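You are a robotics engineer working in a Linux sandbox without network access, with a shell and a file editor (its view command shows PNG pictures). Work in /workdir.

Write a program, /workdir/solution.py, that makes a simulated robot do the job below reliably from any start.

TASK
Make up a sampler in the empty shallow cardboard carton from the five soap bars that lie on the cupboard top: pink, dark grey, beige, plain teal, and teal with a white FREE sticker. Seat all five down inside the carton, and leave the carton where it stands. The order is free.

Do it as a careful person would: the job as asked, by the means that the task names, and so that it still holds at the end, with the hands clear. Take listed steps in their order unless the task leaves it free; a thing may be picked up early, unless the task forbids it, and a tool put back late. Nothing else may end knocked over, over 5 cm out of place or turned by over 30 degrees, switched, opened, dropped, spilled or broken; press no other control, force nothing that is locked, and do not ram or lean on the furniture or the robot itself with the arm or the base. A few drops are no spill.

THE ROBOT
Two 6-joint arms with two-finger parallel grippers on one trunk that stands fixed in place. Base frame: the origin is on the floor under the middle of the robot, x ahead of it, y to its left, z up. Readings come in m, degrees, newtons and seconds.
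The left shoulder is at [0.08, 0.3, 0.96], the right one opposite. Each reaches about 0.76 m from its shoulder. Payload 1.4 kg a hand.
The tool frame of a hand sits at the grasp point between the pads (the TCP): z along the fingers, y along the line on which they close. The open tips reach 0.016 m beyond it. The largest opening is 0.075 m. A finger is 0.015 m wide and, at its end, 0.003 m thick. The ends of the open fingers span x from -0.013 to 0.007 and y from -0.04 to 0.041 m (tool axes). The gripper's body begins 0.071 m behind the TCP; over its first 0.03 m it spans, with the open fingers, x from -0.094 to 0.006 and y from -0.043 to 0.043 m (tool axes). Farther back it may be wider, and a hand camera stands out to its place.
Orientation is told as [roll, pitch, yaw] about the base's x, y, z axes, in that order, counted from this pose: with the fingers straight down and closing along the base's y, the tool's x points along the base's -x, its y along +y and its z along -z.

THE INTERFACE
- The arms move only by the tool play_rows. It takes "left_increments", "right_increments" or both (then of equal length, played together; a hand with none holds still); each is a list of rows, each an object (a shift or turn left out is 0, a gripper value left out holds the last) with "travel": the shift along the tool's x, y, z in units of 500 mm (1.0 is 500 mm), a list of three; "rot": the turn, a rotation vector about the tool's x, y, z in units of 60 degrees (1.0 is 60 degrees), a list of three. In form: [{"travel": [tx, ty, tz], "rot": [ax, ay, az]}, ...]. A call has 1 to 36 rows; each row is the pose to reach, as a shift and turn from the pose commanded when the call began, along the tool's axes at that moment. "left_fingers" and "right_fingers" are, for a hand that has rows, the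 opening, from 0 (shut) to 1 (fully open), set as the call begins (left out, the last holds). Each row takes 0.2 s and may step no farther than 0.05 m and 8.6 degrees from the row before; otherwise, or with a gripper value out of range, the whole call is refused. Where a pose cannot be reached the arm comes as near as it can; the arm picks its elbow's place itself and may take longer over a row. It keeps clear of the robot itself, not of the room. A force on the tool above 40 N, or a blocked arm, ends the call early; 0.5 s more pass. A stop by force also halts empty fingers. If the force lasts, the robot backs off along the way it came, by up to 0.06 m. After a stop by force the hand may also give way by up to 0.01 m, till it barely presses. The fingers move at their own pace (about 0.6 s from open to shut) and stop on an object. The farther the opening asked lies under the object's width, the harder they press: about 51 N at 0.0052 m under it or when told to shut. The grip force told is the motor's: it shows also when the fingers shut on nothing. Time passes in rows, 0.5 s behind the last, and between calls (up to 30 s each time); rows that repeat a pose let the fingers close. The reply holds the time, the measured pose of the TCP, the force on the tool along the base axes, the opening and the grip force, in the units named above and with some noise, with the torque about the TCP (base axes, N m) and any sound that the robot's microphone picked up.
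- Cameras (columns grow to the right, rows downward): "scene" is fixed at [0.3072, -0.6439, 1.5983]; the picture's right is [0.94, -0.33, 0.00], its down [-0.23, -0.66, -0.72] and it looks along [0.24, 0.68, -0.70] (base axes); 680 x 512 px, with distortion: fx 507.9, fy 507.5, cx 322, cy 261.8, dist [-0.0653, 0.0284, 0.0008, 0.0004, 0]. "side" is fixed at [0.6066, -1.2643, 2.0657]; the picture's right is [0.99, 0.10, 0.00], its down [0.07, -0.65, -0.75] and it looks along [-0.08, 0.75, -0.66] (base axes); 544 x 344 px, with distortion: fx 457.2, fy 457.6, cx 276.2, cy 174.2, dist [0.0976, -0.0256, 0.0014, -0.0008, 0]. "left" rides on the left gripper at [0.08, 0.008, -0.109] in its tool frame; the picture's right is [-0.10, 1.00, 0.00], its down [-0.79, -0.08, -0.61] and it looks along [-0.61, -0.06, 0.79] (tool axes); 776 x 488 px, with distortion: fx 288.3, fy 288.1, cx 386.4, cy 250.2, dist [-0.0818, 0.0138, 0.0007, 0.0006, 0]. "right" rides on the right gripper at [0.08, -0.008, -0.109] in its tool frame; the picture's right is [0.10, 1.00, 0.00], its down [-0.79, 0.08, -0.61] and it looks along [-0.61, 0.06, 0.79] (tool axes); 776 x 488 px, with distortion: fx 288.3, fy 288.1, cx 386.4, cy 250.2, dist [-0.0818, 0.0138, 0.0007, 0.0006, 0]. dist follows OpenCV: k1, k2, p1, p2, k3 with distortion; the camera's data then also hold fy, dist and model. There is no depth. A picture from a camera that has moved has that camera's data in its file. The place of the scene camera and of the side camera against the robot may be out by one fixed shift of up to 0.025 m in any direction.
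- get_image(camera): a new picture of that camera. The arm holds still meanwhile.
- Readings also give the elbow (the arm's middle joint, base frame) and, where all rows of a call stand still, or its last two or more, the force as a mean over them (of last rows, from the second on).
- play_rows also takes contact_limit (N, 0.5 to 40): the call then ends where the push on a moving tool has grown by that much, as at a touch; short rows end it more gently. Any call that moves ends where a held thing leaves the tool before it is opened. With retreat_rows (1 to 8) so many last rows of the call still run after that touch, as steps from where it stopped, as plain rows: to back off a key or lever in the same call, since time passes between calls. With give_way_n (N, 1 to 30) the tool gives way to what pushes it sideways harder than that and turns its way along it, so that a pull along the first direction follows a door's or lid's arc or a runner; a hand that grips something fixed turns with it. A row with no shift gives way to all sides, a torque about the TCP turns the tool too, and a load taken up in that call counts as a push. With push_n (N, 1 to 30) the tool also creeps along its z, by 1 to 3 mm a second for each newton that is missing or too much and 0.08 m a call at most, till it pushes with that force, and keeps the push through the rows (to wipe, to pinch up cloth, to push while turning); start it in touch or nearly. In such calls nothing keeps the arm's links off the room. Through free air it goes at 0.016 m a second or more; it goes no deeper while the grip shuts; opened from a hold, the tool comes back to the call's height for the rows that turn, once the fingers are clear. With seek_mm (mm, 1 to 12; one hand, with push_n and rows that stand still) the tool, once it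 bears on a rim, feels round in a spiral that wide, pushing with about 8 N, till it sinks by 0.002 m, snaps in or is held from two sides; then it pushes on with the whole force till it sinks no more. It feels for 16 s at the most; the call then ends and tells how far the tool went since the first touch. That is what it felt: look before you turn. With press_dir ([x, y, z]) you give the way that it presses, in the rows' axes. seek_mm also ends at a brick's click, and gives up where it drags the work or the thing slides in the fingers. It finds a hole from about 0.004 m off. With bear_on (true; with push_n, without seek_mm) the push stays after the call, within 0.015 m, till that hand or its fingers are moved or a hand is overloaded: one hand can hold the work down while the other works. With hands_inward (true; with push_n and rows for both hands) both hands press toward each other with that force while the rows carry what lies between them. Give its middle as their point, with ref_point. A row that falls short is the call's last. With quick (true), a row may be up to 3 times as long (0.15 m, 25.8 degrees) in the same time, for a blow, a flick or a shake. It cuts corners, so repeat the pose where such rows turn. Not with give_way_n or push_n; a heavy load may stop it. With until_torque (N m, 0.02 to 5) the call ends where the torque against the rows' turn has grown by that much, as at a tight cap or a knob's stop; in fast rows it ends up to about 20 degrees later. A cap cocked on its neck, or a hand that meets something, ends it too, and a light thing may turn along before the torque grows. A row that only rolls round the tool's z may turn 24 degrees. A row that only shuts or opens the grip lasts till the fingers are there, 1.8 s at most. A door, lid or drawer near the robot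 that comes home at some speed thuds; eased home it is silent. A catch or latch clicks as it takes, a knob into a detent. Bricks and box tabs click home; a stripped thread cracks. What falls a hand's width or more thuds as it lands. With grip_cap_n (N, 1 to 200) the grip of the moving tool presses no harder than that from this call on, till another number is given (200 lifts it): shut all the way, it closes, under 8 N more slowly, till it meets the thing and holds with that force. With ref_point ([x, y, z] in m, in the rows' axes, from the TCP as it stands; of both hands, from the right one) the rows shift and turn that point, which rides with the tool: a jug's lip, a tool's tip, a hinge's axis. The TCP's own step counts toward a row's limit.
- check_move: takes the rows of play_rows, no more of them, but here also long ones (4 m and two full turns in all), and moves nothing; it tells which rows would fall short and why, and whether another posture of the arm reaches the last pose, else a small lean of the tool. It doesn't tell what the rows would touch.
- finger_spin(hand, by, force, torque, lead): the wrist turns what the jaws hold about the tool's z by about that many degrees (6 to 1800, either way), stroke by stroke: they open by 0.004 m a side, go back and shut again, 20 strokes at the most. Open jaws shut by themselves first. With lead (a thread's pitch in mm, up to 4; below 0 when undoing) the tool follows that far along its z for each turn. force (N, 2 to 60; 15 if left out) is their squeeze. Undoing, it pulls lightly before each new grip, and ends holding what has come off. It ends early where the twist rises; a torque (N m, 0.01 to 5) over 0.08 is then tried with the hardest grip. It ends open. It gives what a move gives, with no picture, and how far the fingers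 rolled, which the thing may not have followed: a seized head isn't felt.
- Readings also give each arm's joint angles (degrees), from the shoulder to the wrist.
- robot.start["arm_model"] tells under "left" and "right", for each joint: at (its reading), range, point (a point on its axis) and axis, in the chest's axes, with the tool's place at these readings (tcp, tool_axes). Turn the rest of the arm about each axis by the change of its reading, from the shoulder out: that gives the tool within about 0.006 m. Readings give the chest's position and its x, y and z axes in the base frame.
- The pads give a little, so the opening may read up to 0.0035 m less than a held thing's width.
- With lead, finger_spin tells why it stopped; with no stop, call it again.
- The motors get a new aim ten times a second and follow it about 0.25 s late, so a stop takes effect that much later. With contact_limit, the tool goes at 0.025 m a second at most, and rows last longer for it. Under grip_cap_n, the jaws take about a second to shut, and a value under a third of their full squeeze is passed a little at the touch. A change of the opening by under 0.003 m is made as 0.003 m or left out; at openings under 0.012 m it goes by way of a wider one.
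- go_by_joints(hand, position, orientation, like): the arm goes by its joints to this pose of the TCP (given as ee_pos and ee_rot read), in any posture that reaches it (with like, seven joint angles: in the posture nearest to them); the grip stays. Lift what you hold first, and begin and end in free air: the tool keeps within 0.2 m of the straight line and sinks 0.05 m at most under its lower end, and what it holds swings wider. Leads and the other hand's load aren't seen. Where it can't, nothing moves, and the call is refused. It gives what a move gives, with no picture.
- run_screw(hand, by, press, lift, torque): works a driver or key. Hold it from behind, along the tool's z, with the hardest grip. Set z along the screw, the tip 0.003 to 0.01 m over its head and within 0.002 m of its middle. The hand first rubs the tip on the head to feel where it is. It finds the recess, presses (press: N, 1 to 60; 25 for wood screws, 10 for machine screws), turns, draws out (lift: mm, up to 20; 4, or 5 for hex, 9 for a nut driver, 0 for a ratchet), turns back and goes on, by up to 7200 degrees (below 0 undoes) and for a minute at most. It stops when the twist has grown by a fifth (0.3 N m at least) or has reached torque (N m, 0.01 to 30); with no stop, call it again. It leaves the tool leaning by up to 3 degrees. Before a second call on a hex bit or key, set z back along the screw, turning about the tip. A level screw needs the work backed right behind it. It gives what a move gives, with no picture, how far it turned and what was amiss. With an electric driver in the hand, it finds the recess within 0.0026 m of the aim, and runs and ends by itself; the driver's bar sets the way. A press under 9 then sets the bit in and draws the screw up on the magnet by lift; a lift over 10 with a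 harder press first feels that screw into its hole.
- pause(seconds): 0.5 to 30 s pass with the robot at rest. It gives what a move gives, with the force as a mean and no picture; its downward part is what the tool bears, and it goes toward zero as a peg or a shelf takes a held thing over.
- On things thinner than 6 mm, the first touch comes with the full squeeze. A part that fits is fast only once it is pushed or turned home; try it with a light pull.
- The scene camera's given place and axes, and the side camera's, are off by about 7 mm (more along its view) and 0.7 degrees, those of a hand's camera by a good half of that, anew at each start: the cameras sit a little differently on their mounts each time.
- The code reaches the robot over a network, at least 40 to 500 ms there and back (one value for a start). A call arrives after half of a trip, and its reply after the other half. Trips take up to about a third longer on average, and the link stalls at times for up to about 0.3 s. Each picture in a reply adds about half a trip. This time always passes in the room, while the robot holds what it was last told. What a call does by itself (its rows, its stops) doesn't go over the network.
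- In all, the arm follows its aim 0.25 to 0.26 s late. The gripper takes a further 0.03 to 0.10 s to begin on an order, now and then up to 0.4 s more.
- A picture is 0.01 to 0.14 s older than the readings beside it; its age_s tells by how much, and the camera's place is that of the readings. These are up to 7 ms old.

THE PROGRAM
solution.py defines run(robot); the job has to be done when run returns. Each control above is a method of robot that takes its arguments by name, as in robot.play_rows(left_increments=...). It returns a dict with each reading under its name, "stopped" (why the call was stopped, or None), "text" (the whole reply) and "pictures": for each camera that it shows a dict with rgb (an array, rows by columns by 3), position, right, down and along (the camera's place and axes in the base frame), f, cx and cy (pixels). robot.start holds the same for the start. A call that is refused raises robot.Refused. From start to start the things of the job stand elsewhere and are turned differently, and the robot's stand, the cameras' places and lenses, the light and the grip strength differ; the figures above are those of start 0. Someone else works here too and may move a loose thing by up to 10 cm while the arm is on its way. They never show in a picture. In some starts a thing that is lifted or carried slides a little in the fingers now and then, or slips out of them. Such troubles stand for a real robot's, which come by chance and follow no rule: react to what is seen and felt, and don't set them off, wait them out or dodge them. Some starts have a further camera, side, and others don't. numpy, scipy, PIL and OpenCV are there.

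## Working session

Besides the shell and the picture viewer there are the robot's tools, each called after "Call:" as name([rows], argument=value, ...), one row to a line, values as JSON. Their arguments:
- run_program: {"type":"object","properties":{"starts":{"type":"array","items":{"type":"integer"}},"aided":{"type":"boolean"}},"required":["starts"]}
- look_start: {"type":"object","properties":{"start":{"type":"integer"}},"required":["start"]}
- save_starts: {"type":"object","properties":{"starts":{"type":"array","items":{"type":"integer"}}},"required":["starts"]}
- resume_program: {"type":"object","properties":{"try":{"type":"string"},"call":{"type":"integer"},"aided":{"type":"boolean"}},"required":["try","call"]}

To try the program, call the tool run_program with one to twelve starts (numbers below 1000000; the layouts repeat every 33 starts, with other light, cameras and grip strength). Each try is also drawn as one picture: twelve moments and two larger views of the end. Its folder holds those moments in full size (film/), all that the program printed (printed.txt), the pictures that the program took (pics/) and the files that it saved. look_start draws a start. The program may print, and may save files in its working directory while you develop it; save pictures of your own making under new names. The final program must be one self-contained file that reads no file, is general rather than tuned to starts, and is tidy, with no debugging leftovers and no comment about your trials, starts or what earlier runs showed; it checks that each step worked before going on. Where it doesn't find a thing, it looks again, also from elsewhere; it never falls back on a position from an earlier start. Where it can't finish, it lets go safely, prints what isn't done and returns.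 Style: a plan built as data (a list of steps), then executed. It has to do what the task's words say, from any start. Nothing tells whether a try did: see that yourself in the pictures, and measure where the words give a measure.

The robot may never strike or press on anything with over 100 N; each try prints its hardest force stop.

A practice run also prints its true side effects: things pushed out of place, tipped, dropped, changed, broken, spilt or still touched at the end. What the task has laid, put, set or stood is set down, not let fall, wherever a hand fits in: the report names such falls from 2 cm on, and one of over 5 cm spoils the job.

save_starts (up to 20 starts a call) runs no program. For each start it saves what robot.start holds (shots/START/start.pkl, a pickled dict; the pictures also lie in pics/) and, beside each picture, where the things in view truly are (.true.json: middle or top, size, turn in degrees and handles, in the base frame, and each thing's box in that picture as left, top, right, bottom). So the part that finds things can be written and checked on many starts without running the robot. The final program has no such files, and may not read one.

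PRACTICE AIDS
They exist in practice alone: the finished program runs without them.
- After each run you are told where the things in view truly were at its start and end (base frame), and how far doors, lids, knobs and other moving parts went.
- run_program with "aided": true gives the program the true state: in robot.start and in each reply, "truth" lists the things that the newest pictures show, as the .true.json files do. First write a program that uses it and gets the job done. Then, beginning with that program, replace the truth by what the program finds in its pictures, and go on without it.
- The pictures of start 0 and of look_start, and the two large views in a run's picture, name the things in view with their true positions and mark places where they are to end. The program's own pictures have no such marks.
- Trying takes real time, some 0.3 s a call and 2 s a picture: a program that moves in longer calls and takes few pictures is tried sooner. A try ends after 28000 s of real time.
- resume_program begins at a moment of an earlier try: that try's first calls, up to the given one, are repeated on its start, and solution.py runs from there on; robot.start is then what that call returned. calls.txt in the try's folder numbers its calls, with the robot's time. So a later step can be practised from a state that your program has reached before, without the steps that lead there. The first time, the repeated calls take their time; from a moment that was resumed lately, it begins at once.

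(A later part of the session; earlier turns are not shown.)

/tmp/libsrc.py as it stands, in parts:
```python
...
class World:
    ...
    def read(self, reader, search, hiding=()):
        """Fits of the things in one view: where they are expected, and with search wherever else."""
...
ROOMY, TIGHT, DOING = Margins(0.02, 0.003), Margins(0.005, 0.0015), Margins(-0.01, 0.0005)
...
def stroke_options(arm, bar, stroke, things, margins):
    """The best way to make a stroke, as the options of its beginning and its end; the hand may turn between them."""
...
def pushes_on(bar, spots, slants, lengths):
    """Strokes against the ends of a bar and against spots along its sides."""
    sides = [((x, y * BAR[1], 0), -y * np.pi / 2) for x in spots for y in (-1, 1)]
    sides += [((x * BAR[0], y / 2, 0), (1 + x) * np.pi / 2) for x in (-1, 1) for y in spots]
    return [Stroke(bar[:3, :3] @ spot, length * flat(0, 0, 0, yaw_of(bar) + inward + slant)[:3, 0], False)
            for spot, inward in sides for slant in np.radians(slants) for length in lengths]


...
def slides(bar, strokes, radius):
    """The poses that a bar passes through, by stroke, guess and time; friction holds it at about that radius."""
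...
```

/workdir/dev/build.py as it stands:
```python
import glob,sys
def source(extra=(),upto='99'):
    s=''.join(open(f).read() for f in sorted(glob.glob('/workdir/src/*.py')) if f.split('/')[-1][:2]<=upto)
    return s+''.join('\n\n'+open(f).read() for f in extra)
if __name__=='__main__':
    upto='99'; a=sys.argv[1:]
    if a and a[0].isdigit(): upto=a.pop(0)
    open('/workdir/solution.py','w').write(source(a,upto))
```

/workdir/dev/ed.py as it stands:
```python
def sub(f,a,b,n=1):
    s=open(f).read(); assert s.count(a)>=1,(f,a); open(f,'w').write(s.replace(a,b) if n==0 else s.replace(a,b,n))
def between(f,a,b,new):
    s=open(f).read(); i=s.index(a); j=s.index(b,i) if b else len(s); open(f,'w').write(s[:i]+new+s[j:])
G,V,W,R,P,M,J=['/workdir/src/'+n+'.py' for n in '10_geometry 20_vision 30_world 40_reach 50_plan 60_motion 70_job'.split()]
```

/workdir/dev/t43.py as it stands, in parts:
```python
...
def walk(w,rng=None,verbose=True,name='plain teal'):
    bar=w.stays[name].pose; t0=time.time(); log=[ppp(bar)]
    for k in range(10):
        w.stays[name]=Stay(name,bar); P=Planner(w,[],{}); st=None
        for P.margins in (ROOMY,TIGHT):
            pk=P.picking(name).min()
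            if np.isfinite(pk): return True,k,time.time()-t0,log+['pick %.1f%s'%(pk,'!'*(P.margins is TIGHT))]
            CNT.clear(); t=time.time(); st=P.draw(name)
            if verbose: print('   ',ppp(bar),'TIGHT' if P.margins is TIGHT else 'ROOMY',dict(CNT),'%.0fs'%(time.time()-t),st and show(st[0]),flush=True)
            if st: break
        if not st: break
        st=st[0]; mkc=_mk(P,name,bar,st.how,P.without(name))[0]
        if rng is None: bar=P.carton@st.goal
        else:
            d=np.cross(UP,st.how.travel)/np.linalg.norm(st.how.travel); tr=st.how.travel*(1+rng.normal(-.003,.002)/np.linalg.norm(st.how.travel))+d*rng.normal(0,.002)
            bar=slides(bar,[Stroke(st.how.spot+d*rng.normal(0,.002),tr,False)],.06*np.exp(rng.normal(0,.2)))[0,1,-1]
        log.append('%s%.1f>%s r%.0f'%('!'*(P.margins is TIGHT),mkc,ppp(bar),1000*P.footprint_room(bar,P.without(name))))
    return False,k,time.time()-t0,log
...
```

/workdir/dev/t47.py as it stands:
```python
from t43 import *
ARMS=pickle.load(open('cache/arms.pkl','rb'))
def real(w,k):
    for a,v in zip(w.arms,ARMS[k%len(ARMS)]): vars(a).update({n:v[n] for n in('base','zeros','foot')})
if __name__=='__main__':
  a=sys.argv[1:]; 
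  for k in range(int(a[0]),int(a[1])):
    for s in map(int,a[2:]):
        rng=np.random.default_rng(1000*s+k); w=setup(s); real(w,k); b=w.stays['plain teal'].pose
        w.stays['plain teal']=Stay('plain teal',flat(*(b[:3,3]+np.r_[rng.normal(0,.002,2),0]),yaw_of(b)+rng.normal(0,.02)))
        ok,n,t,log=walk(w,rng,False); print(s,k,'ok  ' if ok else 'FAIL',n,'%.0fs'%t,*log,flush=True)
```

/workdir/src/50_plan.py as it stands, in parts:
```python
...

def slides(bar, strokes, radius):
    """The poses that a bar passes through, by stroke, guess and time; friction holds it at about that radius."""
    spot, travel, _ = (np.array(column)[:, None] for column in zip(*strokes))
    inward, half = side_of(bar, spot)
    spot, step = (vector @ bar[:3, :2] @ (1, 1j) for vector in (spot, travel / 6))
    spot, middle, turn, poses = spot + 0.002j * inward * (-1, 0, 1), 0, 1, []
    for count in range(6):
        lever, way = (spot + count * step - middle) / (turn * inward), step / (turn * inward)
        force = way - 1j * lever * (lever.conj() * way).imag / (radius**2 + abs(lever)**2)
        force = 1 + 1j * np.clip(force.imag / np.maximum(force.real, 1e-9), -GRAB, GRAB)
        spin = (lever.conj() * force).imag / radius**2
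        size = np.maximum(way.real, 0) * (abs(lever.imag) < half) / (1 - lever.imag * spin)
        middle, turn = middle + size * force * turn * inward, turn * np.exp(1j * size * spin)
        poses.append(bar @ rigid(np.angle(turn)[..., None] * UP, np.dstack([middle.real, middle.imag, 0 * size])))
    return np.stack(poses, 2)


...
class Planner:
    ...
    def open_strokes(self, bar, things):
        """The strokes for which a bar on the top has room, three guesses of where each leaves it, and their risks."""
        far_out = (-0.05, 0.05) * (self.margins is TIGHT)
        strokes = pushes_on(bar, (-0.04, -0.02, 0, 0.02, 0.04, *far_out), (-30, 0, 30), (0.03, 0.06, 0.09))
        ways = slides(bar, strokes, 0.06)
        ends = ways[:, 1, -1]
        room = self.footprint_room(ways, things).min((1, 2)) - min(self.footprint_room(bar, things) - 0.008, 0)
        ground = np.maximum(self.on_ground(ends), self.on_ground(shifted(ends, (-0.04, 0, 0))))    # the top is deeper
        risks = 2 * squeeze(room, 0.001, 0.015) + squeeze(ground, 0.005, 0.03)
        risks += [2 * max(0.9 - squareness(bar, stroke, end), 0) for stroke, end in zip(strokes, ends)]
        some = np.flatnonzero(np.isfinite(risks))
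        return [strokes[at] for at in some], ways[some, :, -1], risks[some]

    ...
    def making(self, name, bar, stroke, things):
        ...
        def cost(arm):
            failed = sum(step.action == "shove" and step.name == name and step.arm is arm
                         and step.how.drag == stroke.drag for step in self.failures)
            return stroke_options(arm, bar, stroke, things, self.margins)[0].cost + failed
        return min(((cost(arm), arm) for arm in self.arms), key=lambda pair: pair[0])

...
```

Call:
run_program(starts=[31,64,130,163], aided=true)

```text
start 31: the program ran to its end; ended at 646 s after 260 calls; force stops 0; side effects: none; picture: runs/038_start31/film.png
truly, at the start (base frame, m): soap bar middle [0.529, 0.159, 0.87], turned -5.0 degrees; soap carton middle [0.565, -0.044, 0.891], turned 90.0 degrees; soap bar middle [0.587, -0.366, 0.87], turned 12.0 degrees; soap bar middle [0.521, 0.263, 0.87], turned -157.0 degrees; soap bar middle [0.723, 0.079, 0.87], turned 113.0 degrees; stickered soap bar middle [0.53, -0.25, 0.87], turned 0.0 degrees; right cupboard door middle [0.431, -0.474, 0.67], turned to 0.0 degrees (shut 0.0, open 108.0); left cupboard door middle [0.431, 0.074, 0.67], turned to 0.0 degrees (shut 0.0, open 108.0); kitchen scale middle [0.6, -0.56, 0.869], turned -90.0 degrees; kitchen scale tare button middle [0.514, -0.615, 0.879], slid to -0.0 (shut 0.0, open 0.002); rubber stamp middle [0.802, -0.4, 0.899], turned -90.0 degrees
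truly, at the end (base frame, m): soap bar middle [0.577, -0.04, 0.874], turned -1.0 degrees; soap carton middle [0.565, -0.044, 0.891], turned 90.0 degrees; soap bar middle [0.573, -0.119, 0.874], turned 0.0 degrees; soap bar middle [0.565, -0.012, 0.895], turned 150.0 degrees; soap bar middle [0.72, 0.077, 0.87], turned 118.0 degrees; stickered soap bar middle [0.574, 0.042, 0.874], turned 1.0 degrees; kitchen scale tare button middle [0.514, -0.615, 0.879], slid to -0.0 (shut 0.0, open 0.002); kitchen scale middle [0.6, -0.56, 0.869], turned -90.0 degrees
truly, parts that move: right cupboard door turns from 0 (shut) to 108 (open) degrees: 0 at the start, 0 to 0 on the way, 0 at the end; left cupboard door turns from 0 (shut) to 108 (open) degrees: 0 at the start, 0 to 0 on the way, 0 at the end; kitchen scale tare button slides from 0 (shut) to 2 (open) mm: -0 at the start, -0 to -0 on the way, -0 at the end
Planning anew: the plain teal bar did not slide.
Planning anew: the plain teal bar did not slide.
Planning anew: the plain teal bar did not slide.
Not seated in the carton: plain teal.

start 64: the program ran to its end; ended at 699 s after 274 calls; force stops 0; side effects: none; picture: runs/038_start64/film.png
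truly, at the start (base frame, m): soap bar middle [0.529, 0.159, 0.87], turned -5.0 degrees; soap carton middle [0.565, -0.044, 0.891], turned 90.0 degrees; soap bar middle [0.587, -0.366, 0.87], turned 12.0 degrees; soap bar middle [0.521, 0.263, 0.87], turned -157.0 degrees; soap bar middle [0.723, 0.079, 0.87], turned 113.0 degrees; stickered soap bar middle [0.53, -0.25, 0.87], turned 0.0 degrees; right cupboard door middle [0.431, -0.474, 0.67], turned to 0.0 degrees (shut 0.0, open 108.0); left cupboard door middle [0.431, 0.074, 0.67], turned to 0.0 degrees (shut 0.0, open 108.0); kitchen scale middle [0.6, -0.56, 0.869], turned -90.0 degrees; rubber stamp middle [0.802, -0.4, 0.899], turned -90.0 degrees
truly, at the end (base frame, m): soap bar middle [0.559, -0.041, 0.874], turned -1.0 degrees; soap carton middle [0.565, -0.044, 0.891], turned 90.0 degrees; soap bar middle [0.572, -0.122, 0.874], turned 0.0 degrees; soap bar middle [0.567, -0.012, 0.895], turned 150.0 degrees; soap bar middle [0.719, 0.077, 0.87], turned 118.0 degrees; stickered soap bar middle [0.575, 0.042, 0.874], turned -1.0 degrees; kitchen scale tare button middle [0.514, -0.615, 0.879], slid to -0.0 (shut 0.0, open 0.002); kitchen scale middle [0.6, -0.56, 0.869], turned -90.0 degrees
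truly, parts that move: right cupboard door turns from 0 (shut) to 108 (open) degrees: 0 at the start, 0 to 0 on the way, 0 at the end; left cupboard door turns from 0 (shut) to 108 (open) degrees: 0 at the start, 0 to 0 on the way, 0 at the end; kitchen scale tare button slides from 0 (shut) to 2 (open) mm: -0 at the start, -0 to -0 on the way, -0 at the end
Planning anew: the plain teal bar did not slide.
Planning anew: the plain teal bar did not slide.
Planning anew: the plain teal bar did not slide.
Planning anew: the plain teal bar did not slide.
Not seated in the carton: plain teal.

start 130: the program ran to its end; ended at 1310 s after 510 calls; force stops 0; side effects: none; picture: runs/038_start130/film.png
truly, at the start (base frame, m): soap bar middle [0.529, 0.159, 0.87], turned -5.0 degrees; soap carton middle [0.565, -0.044, 0.891], turned 90.0 degrees; soap bar middle [0.587, -0.366, 0.87], turned 12.0 degrees; soap bar middle [0.521, 0.263, 0.87], turned -157.0 degrees; soap bar middle [0.723, 0.079, 0.87], turned 113.0 degrees; stickered soap bar middle [0.53, -0.25, 0.87], turned 0.0 degrees; right cupboard door middle [0.431, -0.474, 0.67], turned to 0.0 degrees (shut 0.0, open 108.0); left cupboard door middle [0.431, 0.074, 0.67], turned to 0.0 degrees (shut 0.0, open 108.0); kitchen scale middle [0.6, -0.56, 0.869], turned -90.0 degrees; rubber stamp middle [0.802, -0.4, 0.899], turned -90.0 degrees
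truly, at the end (base frame, m): soap bar middle [0.575, -0.045, 0.874], turned -1.0 degrees; soap carton middle [0.565, -0.044, 0.891], turned 90.0 degrees; soap bar middle [0.567, -0.125, 0.874], turned -1.0 degrees; soap bar middle [0.567, -0.012, 0.895], turned 149.0 degrees; soap bar middle [0.566, -0.104, 0.895], turned 150.0 degrees; stickered soap bar middle [0.559, 0.042, 0.874], turned 1.0 degrees; kitchen scale tare button middle [0.514, -0.615, 0.879], slid to -0.0 (shut 0.0, open 0.002); kitchen scale middle [0.6, -0.56, 0.869], turned -90.0 degrees
truly, parts that move: right cupboard door turns from 0 (shut) to 108 (open) degrees: 0 at the start, 0 to 0 on the way, 0 at the end; left cupboard door turns from 0 (shut) to 108 (open) degrees: 0 at the start, 0 to 0 on the way, 0 at the end; kitchen scale tare button slides from 0 (shut) to 2 (open) mm: -0 at the start, -0 to -0 on the way, -0 at the end
Planning anew: the right arm was stopped: stopped in row 7 (right hand): the held thing left the tool; the commanded pose is now the measured one.
Planning anew: the plain teal bar did not slide.
Planning anew: the plain teal bar did not slide.
Planning anew: the plain teal bar did not slide.
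Planning anew: the plain teal bar did not slide.
Planning anew: the plain teal bar did not slide.
Planning anew: there is no way to take the plain teal bar.
Planning anew: the plain teal bar did not slide.
Planning anew: the plain teal bar did not slide.
All five bars are seated in the carton.

start 163: the program ran to its end; ended at 896 s after 338 calls; force stops 0; side effects: none; picture: runs/038_start163/film.png
truly, at the start (base frame, m): soap bar middle [0.529, 0.159, 0.87], turned -5.0 degrees; soap carton middle [0.565, -0.044, 0.891], turned 90.0 degrees; soap bar middle [0.587, -0.366, 0.87], turned 12.0 degrees; soap bar middle [0.521, 0.263, 0.87], turned -157.0 degrees; soap bar middle [0.723, 0.079, 0.87], turned 113.0 degrees; stickered soap bar middle [0.53, -0.25, 0.87], turned 0.0 degrees; right cupboard door middle [0.431, -0.474, 0.67], turned to 0.0 degrees (shut 0.0, open 108.0); left cupboard door middle [0.431, 0.074, 0.67], turned to 0.0 degrees (shut 0.0, open 108.0); kitchen scale middle [0.6, -0.56, 0.869], turned -90.0 degrees; kitchen scale tare button middle [0.514, -0.615, 0.879], slid to -0.0 (shut 0.0, open 0.002); rubber stamp middle [0.802, -0.4, 0.899], turned -90.0 degrees
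truly, at the end (base frame, m): soap bar middle [0.575, -0.044, 0.874], turned -2.0 degrees; soap carton middle [0.565, -0.044, 0.891], turned 90.0 degrees; soap bar middle [0.572, -0.127, 0.874], turned 0.0 degrees; soap bar middle [0.566, -0.012, 0.895], turned 150.0 degrees; soap bar middle [0.719, 0.076, 0.87], turned 118.0 degrees; stickered soap bar middle [0.568, 0.042, 0.874], turned 0.0 degrees; kitchen scale tare button middle [0.514, -0.615, 0.879], slid to -0.0 (shut 0.0, open 0.002); kitchen scale middle [0.6, -0.56, 0.869], turned -90.0 degrees
truly, parts that move: right cupboard door turns from 0 (shut) to 108 (open) degrees: 0 at the start, 0 to 0 on the way, 0 at the end; left cupboard door turns from 0 (shut) to 108 (open) degrees: 0 at the start, 0 to 0 on the way, 0 at the end; kitchen scale tare button slides from 0 (shut) to 2 (open) mm: -0 at the start, -0 to -0 on the way, -0 at the end
Planning anew: the right arm was stopped: stopped in row 12 (right hand): the held thing left the tool; the commanded pose is now the measured one.
Planning anew: the plain teal bar did not slide.
Planning anew: the plain teal bar did not slide.
Planning anew: the plain teal bar did not slide.
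Planning anew: the plain teal bar did not slide.
Planning anew: the plain teal bar did not slide.
Not seated in the carton: plain teal.
```

```bash
cd /workdir; for s in 31 130; do echo == $s; grep -E 'STEP|done|PLAN|TROUBLE|END|Error|up w 0.00' runs/038_start$s/log.txt | cut -c1-230 | awk '/s:pla/{f=1} f'; done
```

```text
== 31
PLAN #28 74s c:sti:R(37,0)>0(82,-7,90) c:pin:L(46,0)>0(0,-7,90) c:dar:R(37,0)>0(-82,7,90) c:bei:L(46,0)>1(34,-0,60) s:pla:L([-47,33],[17,24])>T(130,-169,11)
STEP #28 t=151 c:sti:R(37,0)>0(82,-7,90)
  done False (86,-7,-16|-88) carton (568,-44,890|90)
PLAN #55 56s c:pin:L(46,0)>0(6,-7,90) c:dar:R(26,18)>0(-76,-7,90) c:bei:L(46,0)>1(34,0,60) s:pla:L([-47,33],[17,24])>T(130,-169,11)
STEP #55 t=257 c:pin:L(46,0)>0(6,-7,90)
  done True (4,-11,-15|-91) carton (569,-45,890|90)
STEP #87 t=303 c:dar:R(26,18)>0(-76,-7,90)
  done True (-75,-7,-15|-90) carton (568,-44,890|90)
STEP #118 t=338 c:bei:L(46,0)>1(34,0,60)
  done True (33,1,5|60) carton (568,-44,890|90)
STEP #148 t=379 s:pla:L([-47,33],[17,24])>T(130,-169,11)
  up w 0.0000 1,0,1 0,-1,4 | stroke 1,0,0 -1,0,-1 0,0,0
  TROUBLE #166 Outdated the plain teal bar did not slide w 0.0750
PLAN #168 17s s:pla:L([9,57],[-29,3])>T(120,-145,35)
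STEP #168 t=426 s:pla:L([9,57],[-29,3])>T(120,-145,35)
  up w 0.0000 -1,-1,-2 1,1,2 -1,0,0 | stroke 0,0,0 0,1,0 0,1,0
  done False (122,-152,-19|28) carton (568,-44,890|90)
PLAN #187 76s s:pla:L([-50,29],[15,25])>T(130,-163,16)
STEP #187 t=534 s:pla:L([-50,29],[15,25])>T(130,-163,16)
  up w 0.0000 0,1,-3 -1,0,1 | stroke 2,-1,3 -1,0,0 0,0,0
  TROUBLE #206 Outdated the plain teal bar did not slide w 0.0748
PLAN #208 163s s:pla:L([-50,30],[32,50])>T(130,-164,15)
STEP #208 t=722 s:pla:L([-50,30],[32,50])>T(130,-164,15)
  up w 0.0000 0,0,-3 0,0,0 | stroke 3,1,7 -1,-1,-1 0,0,1 0,-1,-1 1,1,0
  TROUBLE #231 Outdated the plain teal bar did not slide w 0.0750
PLAN #233 174s 
PLAN #258 178s 
END #260 t=1208
== 130
PLAN #28 80s c:sti:R(37,0)>0(82,-7,90) c:pin:L(46,0)>0(0,-7,90) c:dar:R(37,0)>0(-82,0,90) c:bei:L(46,0)>1(34,0,60) s:pla:L([-47,33],[17,24])>T(130,-168,11)
STEP #28 t=147 c:sti:R(37,0)>0(82,-7,90)
  TROUBLE #38 Trouble the right arm was stopped: stopped in row 7 (right hand): the held thing left the tool; the commanded pose is  w 0.0000
PLAN #67 52s c:pin:L(46,0)>0(0,-7,90) c:dar:R(37,0)>0(-82,-0,90) c:sti:R(37,18)>0(82,7,90) c:bei:L(46,0)>1(34,0,60) s:pla:L([-47,33],[17,24])>T(130,-168,11)
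STEP #67 t=278 c:pin:L(46,0)>0(0,-7,90)
  done True (-1,-9,-16|-91) carton (567,-46,890|90)
STEP #100 t=323 c:dar:R(37,0)>0(-82,-0,90)
  done True (-81,1,-14|-90) carton (568,-46,890|90)
STEP #129 t=368 c:sti:R(37,18)>0(82,7,90)
  done False (86,6,-17|-89) carton (567,-46,890|90)
PLAN #158 42s c:bei:L(46,0)>1(34,-0,60) s:pla:L([-47,33],[17,24])>T(130,-169,11)
STEP #158 t=445 c:bei:L(46,0)>1(34,-0,60)
  done True (33,-2,6|60) carton (567,-46,890|90)
STEP #189 t=491 s:pla:L([-47,33],[17,24])>T(130,-169,11)
  up w 0.0000 0,1,-5 0,1,3 | stroke 0,-2,2 0,1,-1 0,0,1
  TROUBLE #207 Outdated the plain teal bar did not slide w 0.0750
PLAN #209 25s s:pla:L([9,57],[-29,4])>T(120,-145,35)
STEP #209 t=536 s:pla:L([9,57],[-29,4])>T(120,-145,35)
  up w 0.0000 0,-1,-3 -1,1,1 0,1,4 | stroke 1,0,-5 -1,0,0 1,1,1
  done False (122,-153,-19|28) carton (567,-46,890|90)
PLAN #228 99s s:pla:L([-50,30],[16,25])>T(130,-164,15)
STEP #228 t=658 s:pla:L([-50,30],[16,25])>T(130,-164,15)
  up w 0.0000 0,1,-6 0,-1,7 | stroke 0,-2,-2 1,2,0 0,1,0
  TROUBLE #245 Outdated the plain teal bar did not slide w 0.0750
PLAN #247 131s s:pla:L([-47,33],[17,24])>T(130,-168,11)
STEP #247 t=834 s:pla:L([-47,33],[17,24])>T(130,-168,11)
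  up w 0.0000 0,1,-4 1,0,4 | stroke -2,0,-4 0,0,0 1,0,0
  TROUBLE #267 Outdated the plain teal bar did not slide w 0.0750
PLAN #269 35s s:pla:L([13,57],[-58,12])>T(122,-148,31)
STEP #269 t=913 s:pla:L([13,57],[-58,12])>T(122,-148,31)
  up w 0.0000 -2,0,-3 1,1,4 1,0,-2 | stroke -1,0,-3 0,0,0 -1,1,-2 1,0,1
  done False (123,-156,-19|25) carton (566,-47,890|90)
PLAN #292 169s s:pla:L([-48,32],[17,24])>T(130,-167,12)
STEP #292 t=1112 s:pla:L([-48,32],[17,24])>T(130,-167,12)
  up w 0.0000 -2,0,-8 1,-1,3 | stroke -1,0,1 0,0,0 0,1,0
  TROUBLE #311 Outdated the plain teal bar did not slide w 0.0750
PLAN #313 205s s:pla:L([-48,32],[17,24])>T(130,-168,12)
STEP #313 t=1354 s:pla:L([-48,32],[17,24])>T(130,-168,12)
  up w 0.0000 -2,0,-6 0,0,2 | stroke 1,0,4 0,0,-1 1,0,1
  TROUBLE #333 Outdated the plain teal bar did not slide w 0.0745
PLAN #335 139s s:pla:L([7,58],[-89,9])>T(117,-138,42)
STEP #335 t=1525 s:pla:L([7,58],[-89,9])>T(117,-138,42)
  up w 0.0000 0,0,-1 0,0,0 0,0,3 | stroke 0,1,-3 0,0,1 0,1,-1 0,-1,0 0,-1,0 0,0,0
  done False (121,-150,-19|32) carton (565,-48,890|90)
PLAN #357 27s c:pla:L(51,50)>1(-62,0,75)
STEP #357 t=1586 c:pla:L(51,50)>1(-62,0,75)
  TROUBLE #359 Outdated there is no way to take the plain teal bar w 0.0750
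PLAN #361 67s s:pla:L([-52,26],[43,79])>T(133,-167,13)
STEP #361 t=1667 s:pla:L([-52,26],[43,79])>T(133,-167,13)
  up w 0.0000 2,0,-1 -1,0,-1 -1,0,0 | stroke -1,-1,-2 2,2,2 -1,1,0 1,-2,0 -1,1,-1 0,-1,2
  TROUBLE #383 Outdated the plain teal bar did not slide w 0.0750
PLAN #385 267s s:pla:L([-50,30],[16,25])>T(130,-165,16)
STEP #385 t=1961 s:pla:L([-50,30],[16,25])>T(130,-165,16)
  up w 0.0000 0,0,-4 1,0,6 | stroke 0,0,0 1,-1,1 0,2,0
  TROUBLE #403 Outdated the plain teal bar did not slide w 0.0746
PLAN #405 164s s:pla:L([-36,4],[16,24])>T(135,-174,16)
STEP #405 t=2157 s:pla:L([-36,4],[16,24])>T(135,-174,16)
  up w 0.0000 -2,3,-10 2,1,3 | stroke 1,0,4 -1,-3,1 1,0,2
  done False (129,-171,-18|13) carton (563,-48,890|90)
PLAN #425 34s s:pla:L([20,45],[-86,26])>T(124,-143,36)
STEP #425 t=2220 s:pla:L([20,45],[-86,26])>T(124,-143,36)
  up w 0.0000 1,0,0 0,0,0 0,0,0 | stroke 1,0,0 1,-1,3 3,-1,5 -1,3,0 -3,1,-8 -2,0,-4 0,0,1
  done False (129,-152,-19|33) carton (563,-48,890|90)
PLAN #449 29s c:pla:L(51,50)>T(209,-96,50) c:pla:L(46,18)>1(-60,0,60)
STEP #449 t=2282 c:pla:L(51,50)>T(209,-96,50)
  done True (208,-100,-20|51) carton (563,-48,890|90)
STEP #477 t=2321 c:pla:L(46,18)>1(-60,0,60)
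  done True (-60,-2,5|60) carton (563,-48,890|90)
PLAN #507 0s 
END #510 t=2357
```

```bash
cd /workdir/dev; cat > e2.py <<'EOF'
from ed import *
sub(P,'''        far_out = (-0.05, 0.05) * (self.margins is TIGHT)
        strokes = pushes_on(bar, (-0.04, -0.02, 0, 0.02, 0.04, *far_out), (-30, 0, 30), (0.03, 0.06, 0.09))
''','''        strokes = pushes_on(bar, (-0.04, -0.02, 0, 0.02, 0.04), (-30, 0, 30), (0.03, 0.06, 0.09))
''')
sub(P,'''            failed = sum(step.action == "shove" and step.name == name and step.arm is arm
                         and step.how.drag == stroke.drag for step in self.failures)
            return stroke_options(arm, bar, stroke, things, self.margins)[0].cost + failed
''','''            failed = [step.how for step in self.failures if step[:3] == ("shove", name, arm)]
            setback = sum((old.drag == stroke.drag) + 2 * np.allclose(old.spot, stroke.spot, atol=0.008)
                          for old in failed)
            return stroke_options(arm, bar, stroke, things, self.margins)[0].cost + setback
''')
EOF
python3 e2.py; python3 build.py logx.py
(timeout 550 python3 t47.py 0 4 31 > /tmp/a.txt &  timeout 550 python3 t47.py 4 8 31 > /tmp/b.txt; wait); cat /tmp/a.txt /tmp/b.txt
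```

```text
31 0 ok   2 82s (725,80|113) !1.4>(739,89|104) r50 !2.5>(710,84|124) r20 pick 3.8!
31 1 ok   2 101s (725,80|113) !1.5>(739,88|103) r50 !2.7>(712,83|127) r18 pick 3.6!
31 2 ok   1 94s (726,80|115) !1.9>(712,76|126) r13 pick 5.1!
31 3 ok   2 86s (724,81|113) !1.4>(740,91|107) r50 !2.4>(714,84|130) r17 pick 3.8!
31 4 ok   1 24s (727,81|113) !2.1>(714,77|124) r17 pick 5.1!
31 5 ok   2 61s (720,79|112) !1.5>(735,87|101) r50 !2.3>(712,84|125) r21 pick 3.2!
31 6 ok   2 80s (724,81|112) !1.7>(744,84|107) r50 !2.4>(717,77|130) r14 pick 4.6!
31 7 ok   3 186s (724,82|112) !2.0>(710,78|119) r21 !1.5>(694,72|130) r2 !1.3>(681,61|162) r3 pick 3.4!
```

Call:
run_program(starts=[31,64,163], aided=true)

```text
start 31: the program ran to its end; ended at 1123 s after 489 calls; force stops 0; side effects: none; picture: runs/039_start31/film.png
truly, at the start (base frame, m): soap bar middle [0.529, 0.159, 0.87], turned -5.0 degrees; soap carton middle [0.565, -0.044, 0.891], turned 90.0 degrees; soap bar middle [0.587, -0.366, 0.87], turned 12.0 degrees; soap bar middle [0.521, 0.263, 0.87], turned -157.0 degrees; soap bar middle [0.723, 0.079, 0.87], turned 113.0 degrees; stickered soap bar middle [0.53, -0.25, 0.87], turned 0.0 degrees; right cupboard door middle [0.431, -0.474, 0.67], turned to 0.0 degrees (shut 0.0, open 108.0); left cupboard door middle [0.431, 0.074, 0.67], turned to 0.0 degrees (shut 0.0, open 108.0); kitchen scale middle [0.6, -0.56, 0.869], turned -90.0 degrees; kitchen scale tare button middle [0.514, -0.615, 0.879], slid to -0.0 (shut 0.0, open 0.002); rubber stamp middle [0.802, -0.4, 0.899], turned -90.0 degrees
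truly, at the end (base frame, m): soap bar middle [0.575, -0.044, 0.874], turned -1.0 degrees; soap carton middle [0.565, -0.044, 0.891], turned 90.0 degrees; soap bar middle [0.575, -0.128, 0.874], turned 0.0 degrees; soap bar middle [0.567, -0.011, 0.895], turned 149.0 degrees; soap bar middle [0.573, -0.108, 0.895], turned 164.0 degrees; stickered soap bar middle [0.575, 0.04, 0.874], turned -1.0 degrees; kitchen scale tare button middle [0.514, -0.615, 0.879], slid to -0.0 (shut 0.0, open 0.002); kitchen scale middle [0.6, -0.56, 0.869], turned -90.0 degrees
truly, parts that move: right cupboard door turns from 0 (shut) to 108 (open) degrees: 0 at the start, 0 to 0 on the way, 0 at the end; left cupboard door turns from 0 (shut) to 108 (open) degrees: 0 at the start, 0 to 0 on the way, 0 at the end; kitchen scale tare button slides from 0 (shut) to 2 (open) mm: -0 at the start, -0 to -0 on the way, -0 at the end
All five bars are seated in the carton.

start 64: the program ran to its end; ended at 758 s after 313 calls; force stops 0; side effects: none; picture: runs/039_start64/film.png
truly, at the start (base frame, m): soap bar middle [0.529, 0.159, 0.87], turned -5.0 degrees; soap carton middle [0.565, -0.044, 0.891], turned 90.0 degrees; soap bar middle [0.587, -0.366, 0.87], turned 12.0 degrees; soap bar middle [0.521, 0.263, 0.87], turned -157.0 degrees; soap bar middle [0.723, 0.079, 0.87], turned 113.0 degrees; stickered soap bar middle [0.53, -0.25, 0.87], turned 0.0 degrees; right cupboard door middle [0.431, -0.474, 0.67], turned to 0.0 degrees (shut 0.0, open 108.0); left cupboard door middle [0.431, 0.074, 0.67], turned to 0.0 degrees (shut 0.0, open 108.0); kitchen scale middle [0.6, -0.56, 0.869], turned -90.0 degrees; rubber stamp middle [0.802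, -0.4, 0.899], turned -90.0 degrees
truly, at the end (base frame, m): soap bar middle [0.576, -0.039, 0.874], turned -1.0 degrees; soap carton middle [0.565, -0.043, 0.891], turned 90.0 degrees; soap bar middle [0.571, -0.121, 0.874], turned 0.0 degrees; soap bar middle [0.569, -0.012, 0.895], turned 150.0 degrees; soap bar middle [0.573, -0.109, 0.895], turned 163.0 degrees; stickered soap bar middle [0.575, 0.042, 0.874], turned 0.0 degrees; kitchen scale tare button middle [0.514, -0.615, 0.879], slid to -0.0 (shut 0.0, open 0.002); kitchen scale middle [0.6, -0.56, 0.869], turned -90.0 degrees
truly, parts that move: right cupboard door turns from 0 (shut) to 108 (open) degrees: 0 at the start, 0 to 0 on the way, 0 at the end; left cupboard door turns from 0 (shut) to 108 (open) degrees: 0 at the start, 0 to 0 on the way, 0 at the end; kitchen scale tare button slides from 0 (shut) to 2 (open) mm: -0 at the start, -0 to -0 on the way, -0 at the end
Planning anew: the plain teal bar did not slide.
All five bars are seated in the carton.

start 163: the program ran to its end; ended at 987 s after 425 calls; force stops 0; side effects: none; picture: runs/039_start163/film.png
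truly, at the start (base frame, m): soap bar middle [0.529, 0.159, 0.87], turned -5.0 degrees; soap carton middle [0.565, -0.044, 0.891], turned 90.0 degrees; soap bar middle [0.587, -0.366, 0.87], turned 12.0 degrees; soap bar middle [0.521, 0.263, 0.87], turned -157.0 degrees; soap bar middle [0.723, 0.079, 0.87], turned 113.0 degrees; stickered soap bar middle [0.53, -0.25, 0.87], turned 0.0 degrees; right cupboard door middle [0.431, -0.474, 0.67], turned to 0.0 degrees (shut 0.0, open 108.0); left cupboard door middle [0.431, 0.074, 0.67], turned to 0.0 degrees (shut 0.0, open 108.0); kitchen scale middle [0.6, -0.56, 0.869], turned -90.0 degrees; kitchen scale tare button middle [0.514, -0.615, 0.879], slid to -0.0 (shut 0.0, open 0.002); rubber stamp middle [0.802, -0.4, 0.899], turned -90.0 degrees
truly, at the end (base frame, m): soap bar middle [0.575, -0.047, 0.874], turned 0.0 degrees; soap carton middle [0.565, -0.044, 0.891], turned 90.0 degrees; soap bar middle [0.573, -0.127, 0.874], turned -1.0 degrees; soap bar middle [0.566, -0.003, 0.895], turned 150.0 degrees; soap bar middle [0.564, -0.106, 0.895], turned 165.0 degrees; stickered soap bar middle [0.576, 0.04, 0.874], turned 0.0 degrees; kitchen scale tare button middle [0.514, -0.615, 0.879], slid to -0.0 (shut 0.0, open 0.002); kitchen scale middle [0.6, -0.56, 0.869], turned -90.0 degrees
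truly, parts that move: right cupboard door turns from 0 (shut) to 108 (open) degrees: 0 at the start, 0 to 0 on the way, 0 at the end; left cupboard door turns from 0 (shut) to 108 (open) degrees: 0 at the start, 0 to 0 on the way, 0 at the end; kitchen scale tare button slides from 0 (shut) to 2 (open) mm: -0 at the start, -0 to -0 on the way, -0 at the end
Planning anew: the left arm was stopped: stopped in row 7 (left hand): the held thing left the tool; the commanded pose is now the measured one.
Planning anew: the plain teal bar did not slide.
All five bars are seated in the carton.
```

```bash
cd /workdir; cp -r src /tmp/src_v10; for s in 31 64 163; do echo == $s; grep -E 'STEP|done|PLAN|TROUBLE|END|Error' runs/039_start$s/log.txt | cut -c1-130 | awk '/STEP.*s:pla/{f=1} f' | grep -v '^PLAN' | paste -sd' ' | sed 's/ STEP/\nSTEP/g' | cut -c1-130; done
```

```text
== 31
STEP #149 t=257 s:pla:L([-43,24],[17,24])>T(131,-171,12)   done False (125,-166,-19|14) carton (568,-44,890|90)
STEP #170 t=360 s:pla:L([20,46],[-28,8])>T(123,-150,26)   done False (126,-159,-19|20) carton (567,-44,890|90)
STEP #190 t=397 s:pla:L([15,47],[-29,5])>T(123,-143,32)   done False (122,-154,-19|25) carton (566,-45,890|90)
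STEP #211 t=505 s:pla:L([-44,23],[17,24])>T(130,-167,13)   done False (125,-165,-19|14) carton (566,-45,890|90)
STEP #229 t=618 s:pla:L([20,46],[-28,8])>T(123,-149,26)   done False (126,-158,-19|20) carton (565,-45,890|90)
STEP #249 t=657 s:pla:L([15,47],[-29,5])>T(122,-143,32)   done False (124,-152,-19|26) carton (565,-46,890|90)
STEP #270 t=745 s:pla:L([-45,22],[26,13])>T(129,-173,14)   done True (126,-171,-19|11) carton (564,-46,890|90)
STEP #288 t=783 s:pla:L([22,45],[-85,29])>T(122,-143,34)   done False (125,-155,-19|29) carton (564,-46,890|90)
STEP #311 t=827 s:pla:L([-46,20],[26,14])>T(131,-176,17)   done False (128,-174,-19|13) carton (563,-47,890|90)
STEP #330 t=862 s:pla:L([21,45],[-85,26])>T(123,-146,36)   done False (128,-157,-19|30) carton (563,-47,890|90)
STEP #352 t=905 s:pla:L([-46,19],[14,26])>T(138,-169,18)   done False (134,-169,-19|18) carton (563,-47,890|90)
STEP #371 t=973 s:pla:L([16,47],[-29,6])>T(131,-153,30)   done False (134,-162,-19|24) carton (562,-47,890|90)
STEP #390 t=1010 s:pla:L([12,48],[-29,3])>T(130,-147,36)   done False (132,-156,-19|30) carton (562,-47,890|90)
STEP #411 t=1056 s:pla:L([-46,19],[15,25])>T(141,-169,18)   done False (137,-167,-19|18) carton (562,-48,890|90)
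STEP #432 t=1089 s:pla:L([16,47],[-58,12])>T(130,-140,40)   done False (137,-149,-19|37) carton (562,-48,890|90)
STEP #454 t=1137 c:pla:L(51,50)>1(-62,0,75)   done False (-64,-7,6|74) carton (562,-47,890|90) END #489 t=1196
== 64
STEP #153 t=333 s:pla:L([-43,24],[17,24])>T(132,-171,12)   done False (124,-166,-19|14) carton (568,-45,890|90)
STEP #173 t=432 s:pla:L([20,46],[-86,25])>T(119,-138,37)   done False (123,-156,-19|25) carton (567,-44,890|90)
STEP #193 t=504 s:pla:L([-44,23],[17,24])>T(131,-169,13)   TROUBLE #213 Outdated the plain teal bar did not slide w 0.0750
STEP #215 t=621 s:pla:L([-35,7],[18,23])>T(132,-180,12)   done False (124,-174,-19|12) carton (566,-45,890|90)
STEP #236 t=660 s:pla:L([21,45],[-85,27])>T(120,-146,35)   done False (124,-168,-19|19) carton (566,-45,890|90)
STEP #258 t=765 s:pla:L([15,47],[-58,11])>T(116,-141,42)   done False (123,-154,-19|36) carton (565,-46,890|90)
STEP #279 t=814 c:pla:L(51,50)>1(-62,0,75)   done False (-65,-8,5|73) carton (565,-46,890|90) END #313 t=856
== 163
STEP #190 t=383 s:pla:L([-43,24],[17,24])>T(132,-171,12)   done False (125,-167,-18|13) carton (568,-45,890|90)
STEP #209 t=447 s:pla:L([20,45],[-28,8])>T(124,-151,25)   done False (127,-159,-18|19) carton (568,-45,890|90)
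STEP #228 t=497 s:pla:L([15,47],[-29,5])>T(123,-144,31)   done False (125,-154,-18|25) carton (567,-45,890|90)
STEP #248 t=563 s:pla:L([-36,5],[17,24])>T(137,-172,16)   done False (131,-172,-18|11) carton (567,-45,890|90)
STEP #266 t=605 s:pla:L([22,45],[-85,28])>T(127,-143,34)   done False (128,-156,-19|29) carton (566,-45,890|90)
STEP #290 t=651 s:pla:L([-46,20],[15,25])>T(137,-168,17)   done False (133,-167,-18|16) carton (566,-45,890|90)
STEP #309 t=744 s:pla:L([18,46],[-29,7])>T(131,-152,28)   TROUBLE #330 Outdated the plain teal bar did not slide w 0.0750
STEP #332 t=793 s:pla:L([21,29],[-29,4])>T(129,-141,31)   done False (134,-150,-19|30) carton (566,-45,890|90)
STEP #353 t=842 s:pla:L([-46,19],[15,25])>T(143,-163,18)   done True (140,-161,-19|17) carton (566,-46,890|90)
STEP #370 t=876 s:pla:L([17,47],[-58,13])>T(133,-134,40)   done False (141,-141,-19|37) carton (565,-46,890|90)
STEP #391 t=914 c:pla:L(51,50)>1(-62,0,75)   done True (-62,1,5|75) carton (566,-45,890|90) END #425 t=954
```

View /workdir/runs/039_start64/film.png

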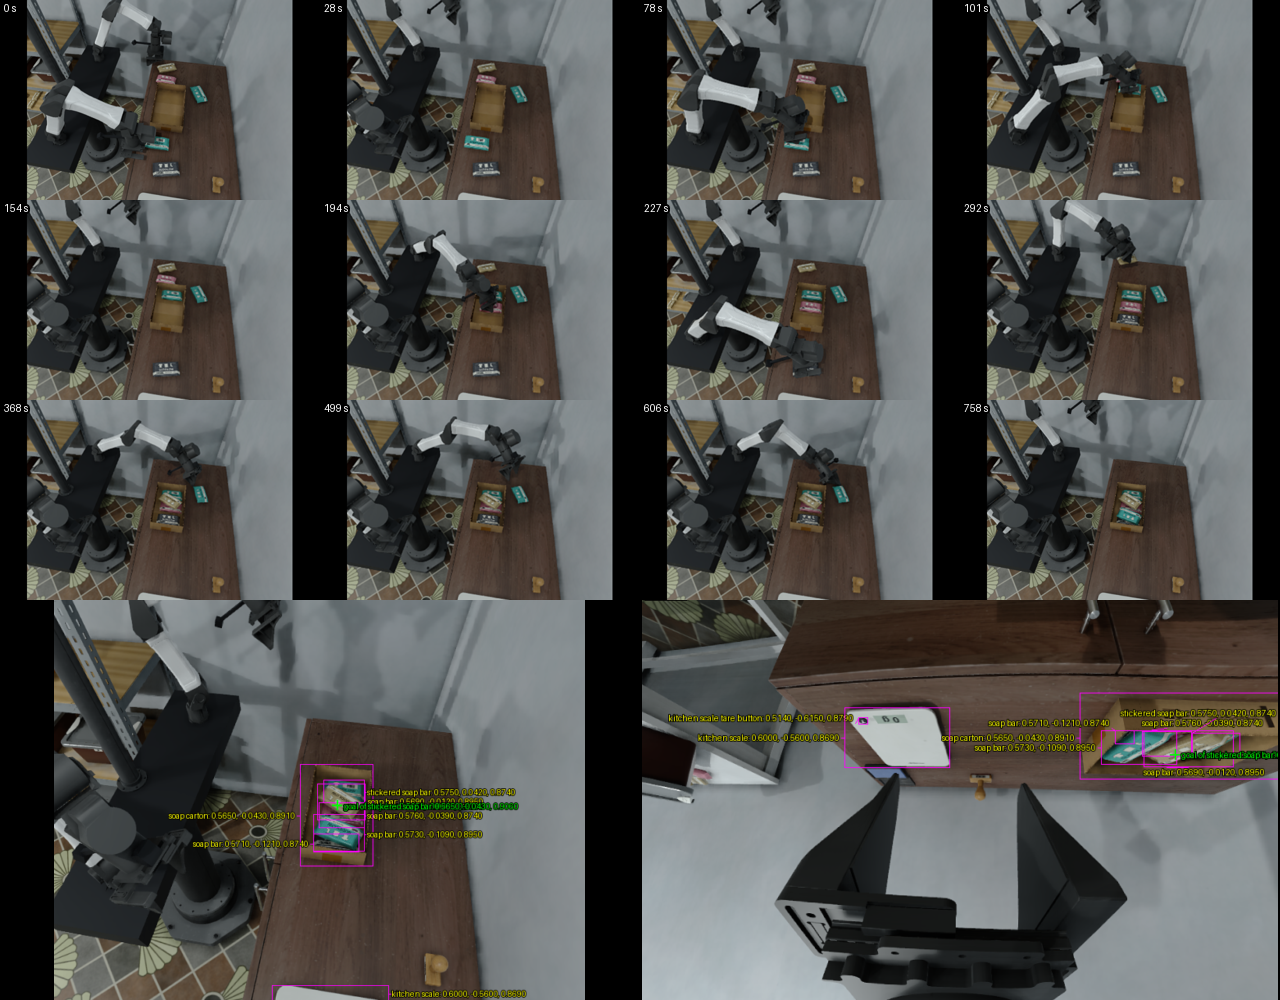

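```bash
cd /workdir/dev; cat > e3.py <<'EOF'
from ed import *
sub(P,'''def slides(bar, strokes, radius):
    """The poses that a bar passes through, by stroke, guess and time; friction holds it at about that radius."""
''','''def slides(bar, strokes, radius, lag=0.0):
    """The poses that a bar passes through, by stroke, guess and time.

    Friction holds the bar at about that radius, and a leaning finger may lose about lag of its travel on its edge.
    """
''')
sub(P,'''    spot, middle, turn, poses = spot + 0.002j * inward * (-1, 0, 1), 0, 1, []
''','''    spot, step = spot + 0.002j * inward * (-1, 0, 1), step * (1 - lag / abs(6 * step) * (0, 1, 1.5))
    middle, turn, poses = 0, 1, []
''')
sub(P,"ways = slides(bar, strokes, 0.06)","ways = slides(bar, strokes, 0.06, 0.008)")
EOF
python3 e3.py; python3 - <<'EOF'
import re
s=open('/workdir/dev/t43.py').read()
s=s.replace("rng.normal(-.003,.002)","(-rng.uniform(.002,.014))")
open('/workdir/dev/t43.py','w').write(s)
EOF
(timeout 570 python3 t47.py 0 3 31 29 24 22 > /tmp/a.txt &  timeout 570 python3 t47.py 3 6 31 29 24 22 > /tmp/b.txt; wait); cat /tmp/a.txt /tmp/b.txt
```

```text
31 0 ok   1 39s (725,80|113) !1.9>(710,76|121) r17 pick 4.5!
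29 0 ok   2 24s (712,128|15) 6.6>(711,170|10) r25 3.4>(701,227|8) r47 pick 0.1
24 0 ok   1 14s (731,118|46) !5.4>(717,150|170) r38 pick 0.4
22 0 ok   3 9s (790,231|20) !2.6>(779,258|175) r50 1.3>(764,190|8) r44 3.8>(745,254|176) r50 pick 0.5
31 1 ok   1 36s (725,80|113) !1.9>(713,76|121) r18 pick 4.9!
29 1 ok   2 59s (714,127|17) !5.6>(709,173|21) r23 3.2>(686,212|14) r27 pick 0.4
24 1 ok   3 46s (731,117|48) !1.9>(711,98|49) r22 !5.5>(667,151|29) r5 2.0>(625,227|28) r50 pick 0.0
22 1 ok   1 9s (793,231|22) !2.8>(780,255|6) r50 pick 3.2!
31 2 ok   1 32s (726,80|115) !1.9>(713,76|126) r14 pick 4.8!
29 2 ok   2 47s (713,126|15) !7.2>(703,191|36) r26 2.7>(669,256|9) r50 pick 0.0
24 2 ok   3 35s (733,117|47) !3.4>(740,128|42) r48 1.6>(754,138|33) r50 !4.8>(727,194|9) r50 pick 0.6
22 2 ok   1 10s (788,231|21) !2.6>(776,255|2) r50 pick 2.7!
31 3 ok   4 175s (724,81|113) !1.9>(709,77|118) r20 !2.6>(730,90|95) r50 !4.4>(716,90|105) r33 !2.1>(692,86|125) r9 pick 3.8!
29 3 ok   1 45s (714,129|18) !6.7>(706,175|7) r21 pick 1.5
24 3 ok   2 28s (730,121|46) !2.0>(715,109|51) r26 !6.3>(678,158|18) r20 pick 0.8
22 3 ok   1 9s (790,232|19) !2.5>(777,263|178) r50 pick 2.7!
31 4 FAIL 2 132s (727,81|113) !1.6>(734,85|105) r46 !2.9>(707,79|130) r12
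29 4 ok   1 21s (718,126|17) !7.4>(700,197|6) r20 pick 1.1
24 4 ok   2 15s (732,118|48) !3.4>(739,128|40) r47 !5.2>(715,175|3) r50 pick 0.4
22 4 ok   2 12s (789,229|17) !2.6>(781,253|176) r50 !1.8>(779,270|173) r50 pick 3.1!
31 5 ok   1 23s (720,79|112) !1.8>(711,77|118) r21 pick 4.3!
29 5 ok   2 12s (716,131|16) 5.6>(715,174|10) r29 3.1>(703,223|9) r42 pick 0.1
24 5 ok   2 4s (731,122|46) 2.4>(717,113|46) r27 6.4>(688,161|11) r29 pick 0.3
22 5 ok   4 8s (795,232|18) !2.5>(782,263|178) r50 1.3>(772,201|14) r50 2.3>(759,236|4) r50 1.5>(736,173|159) r30 pick 0.6
```

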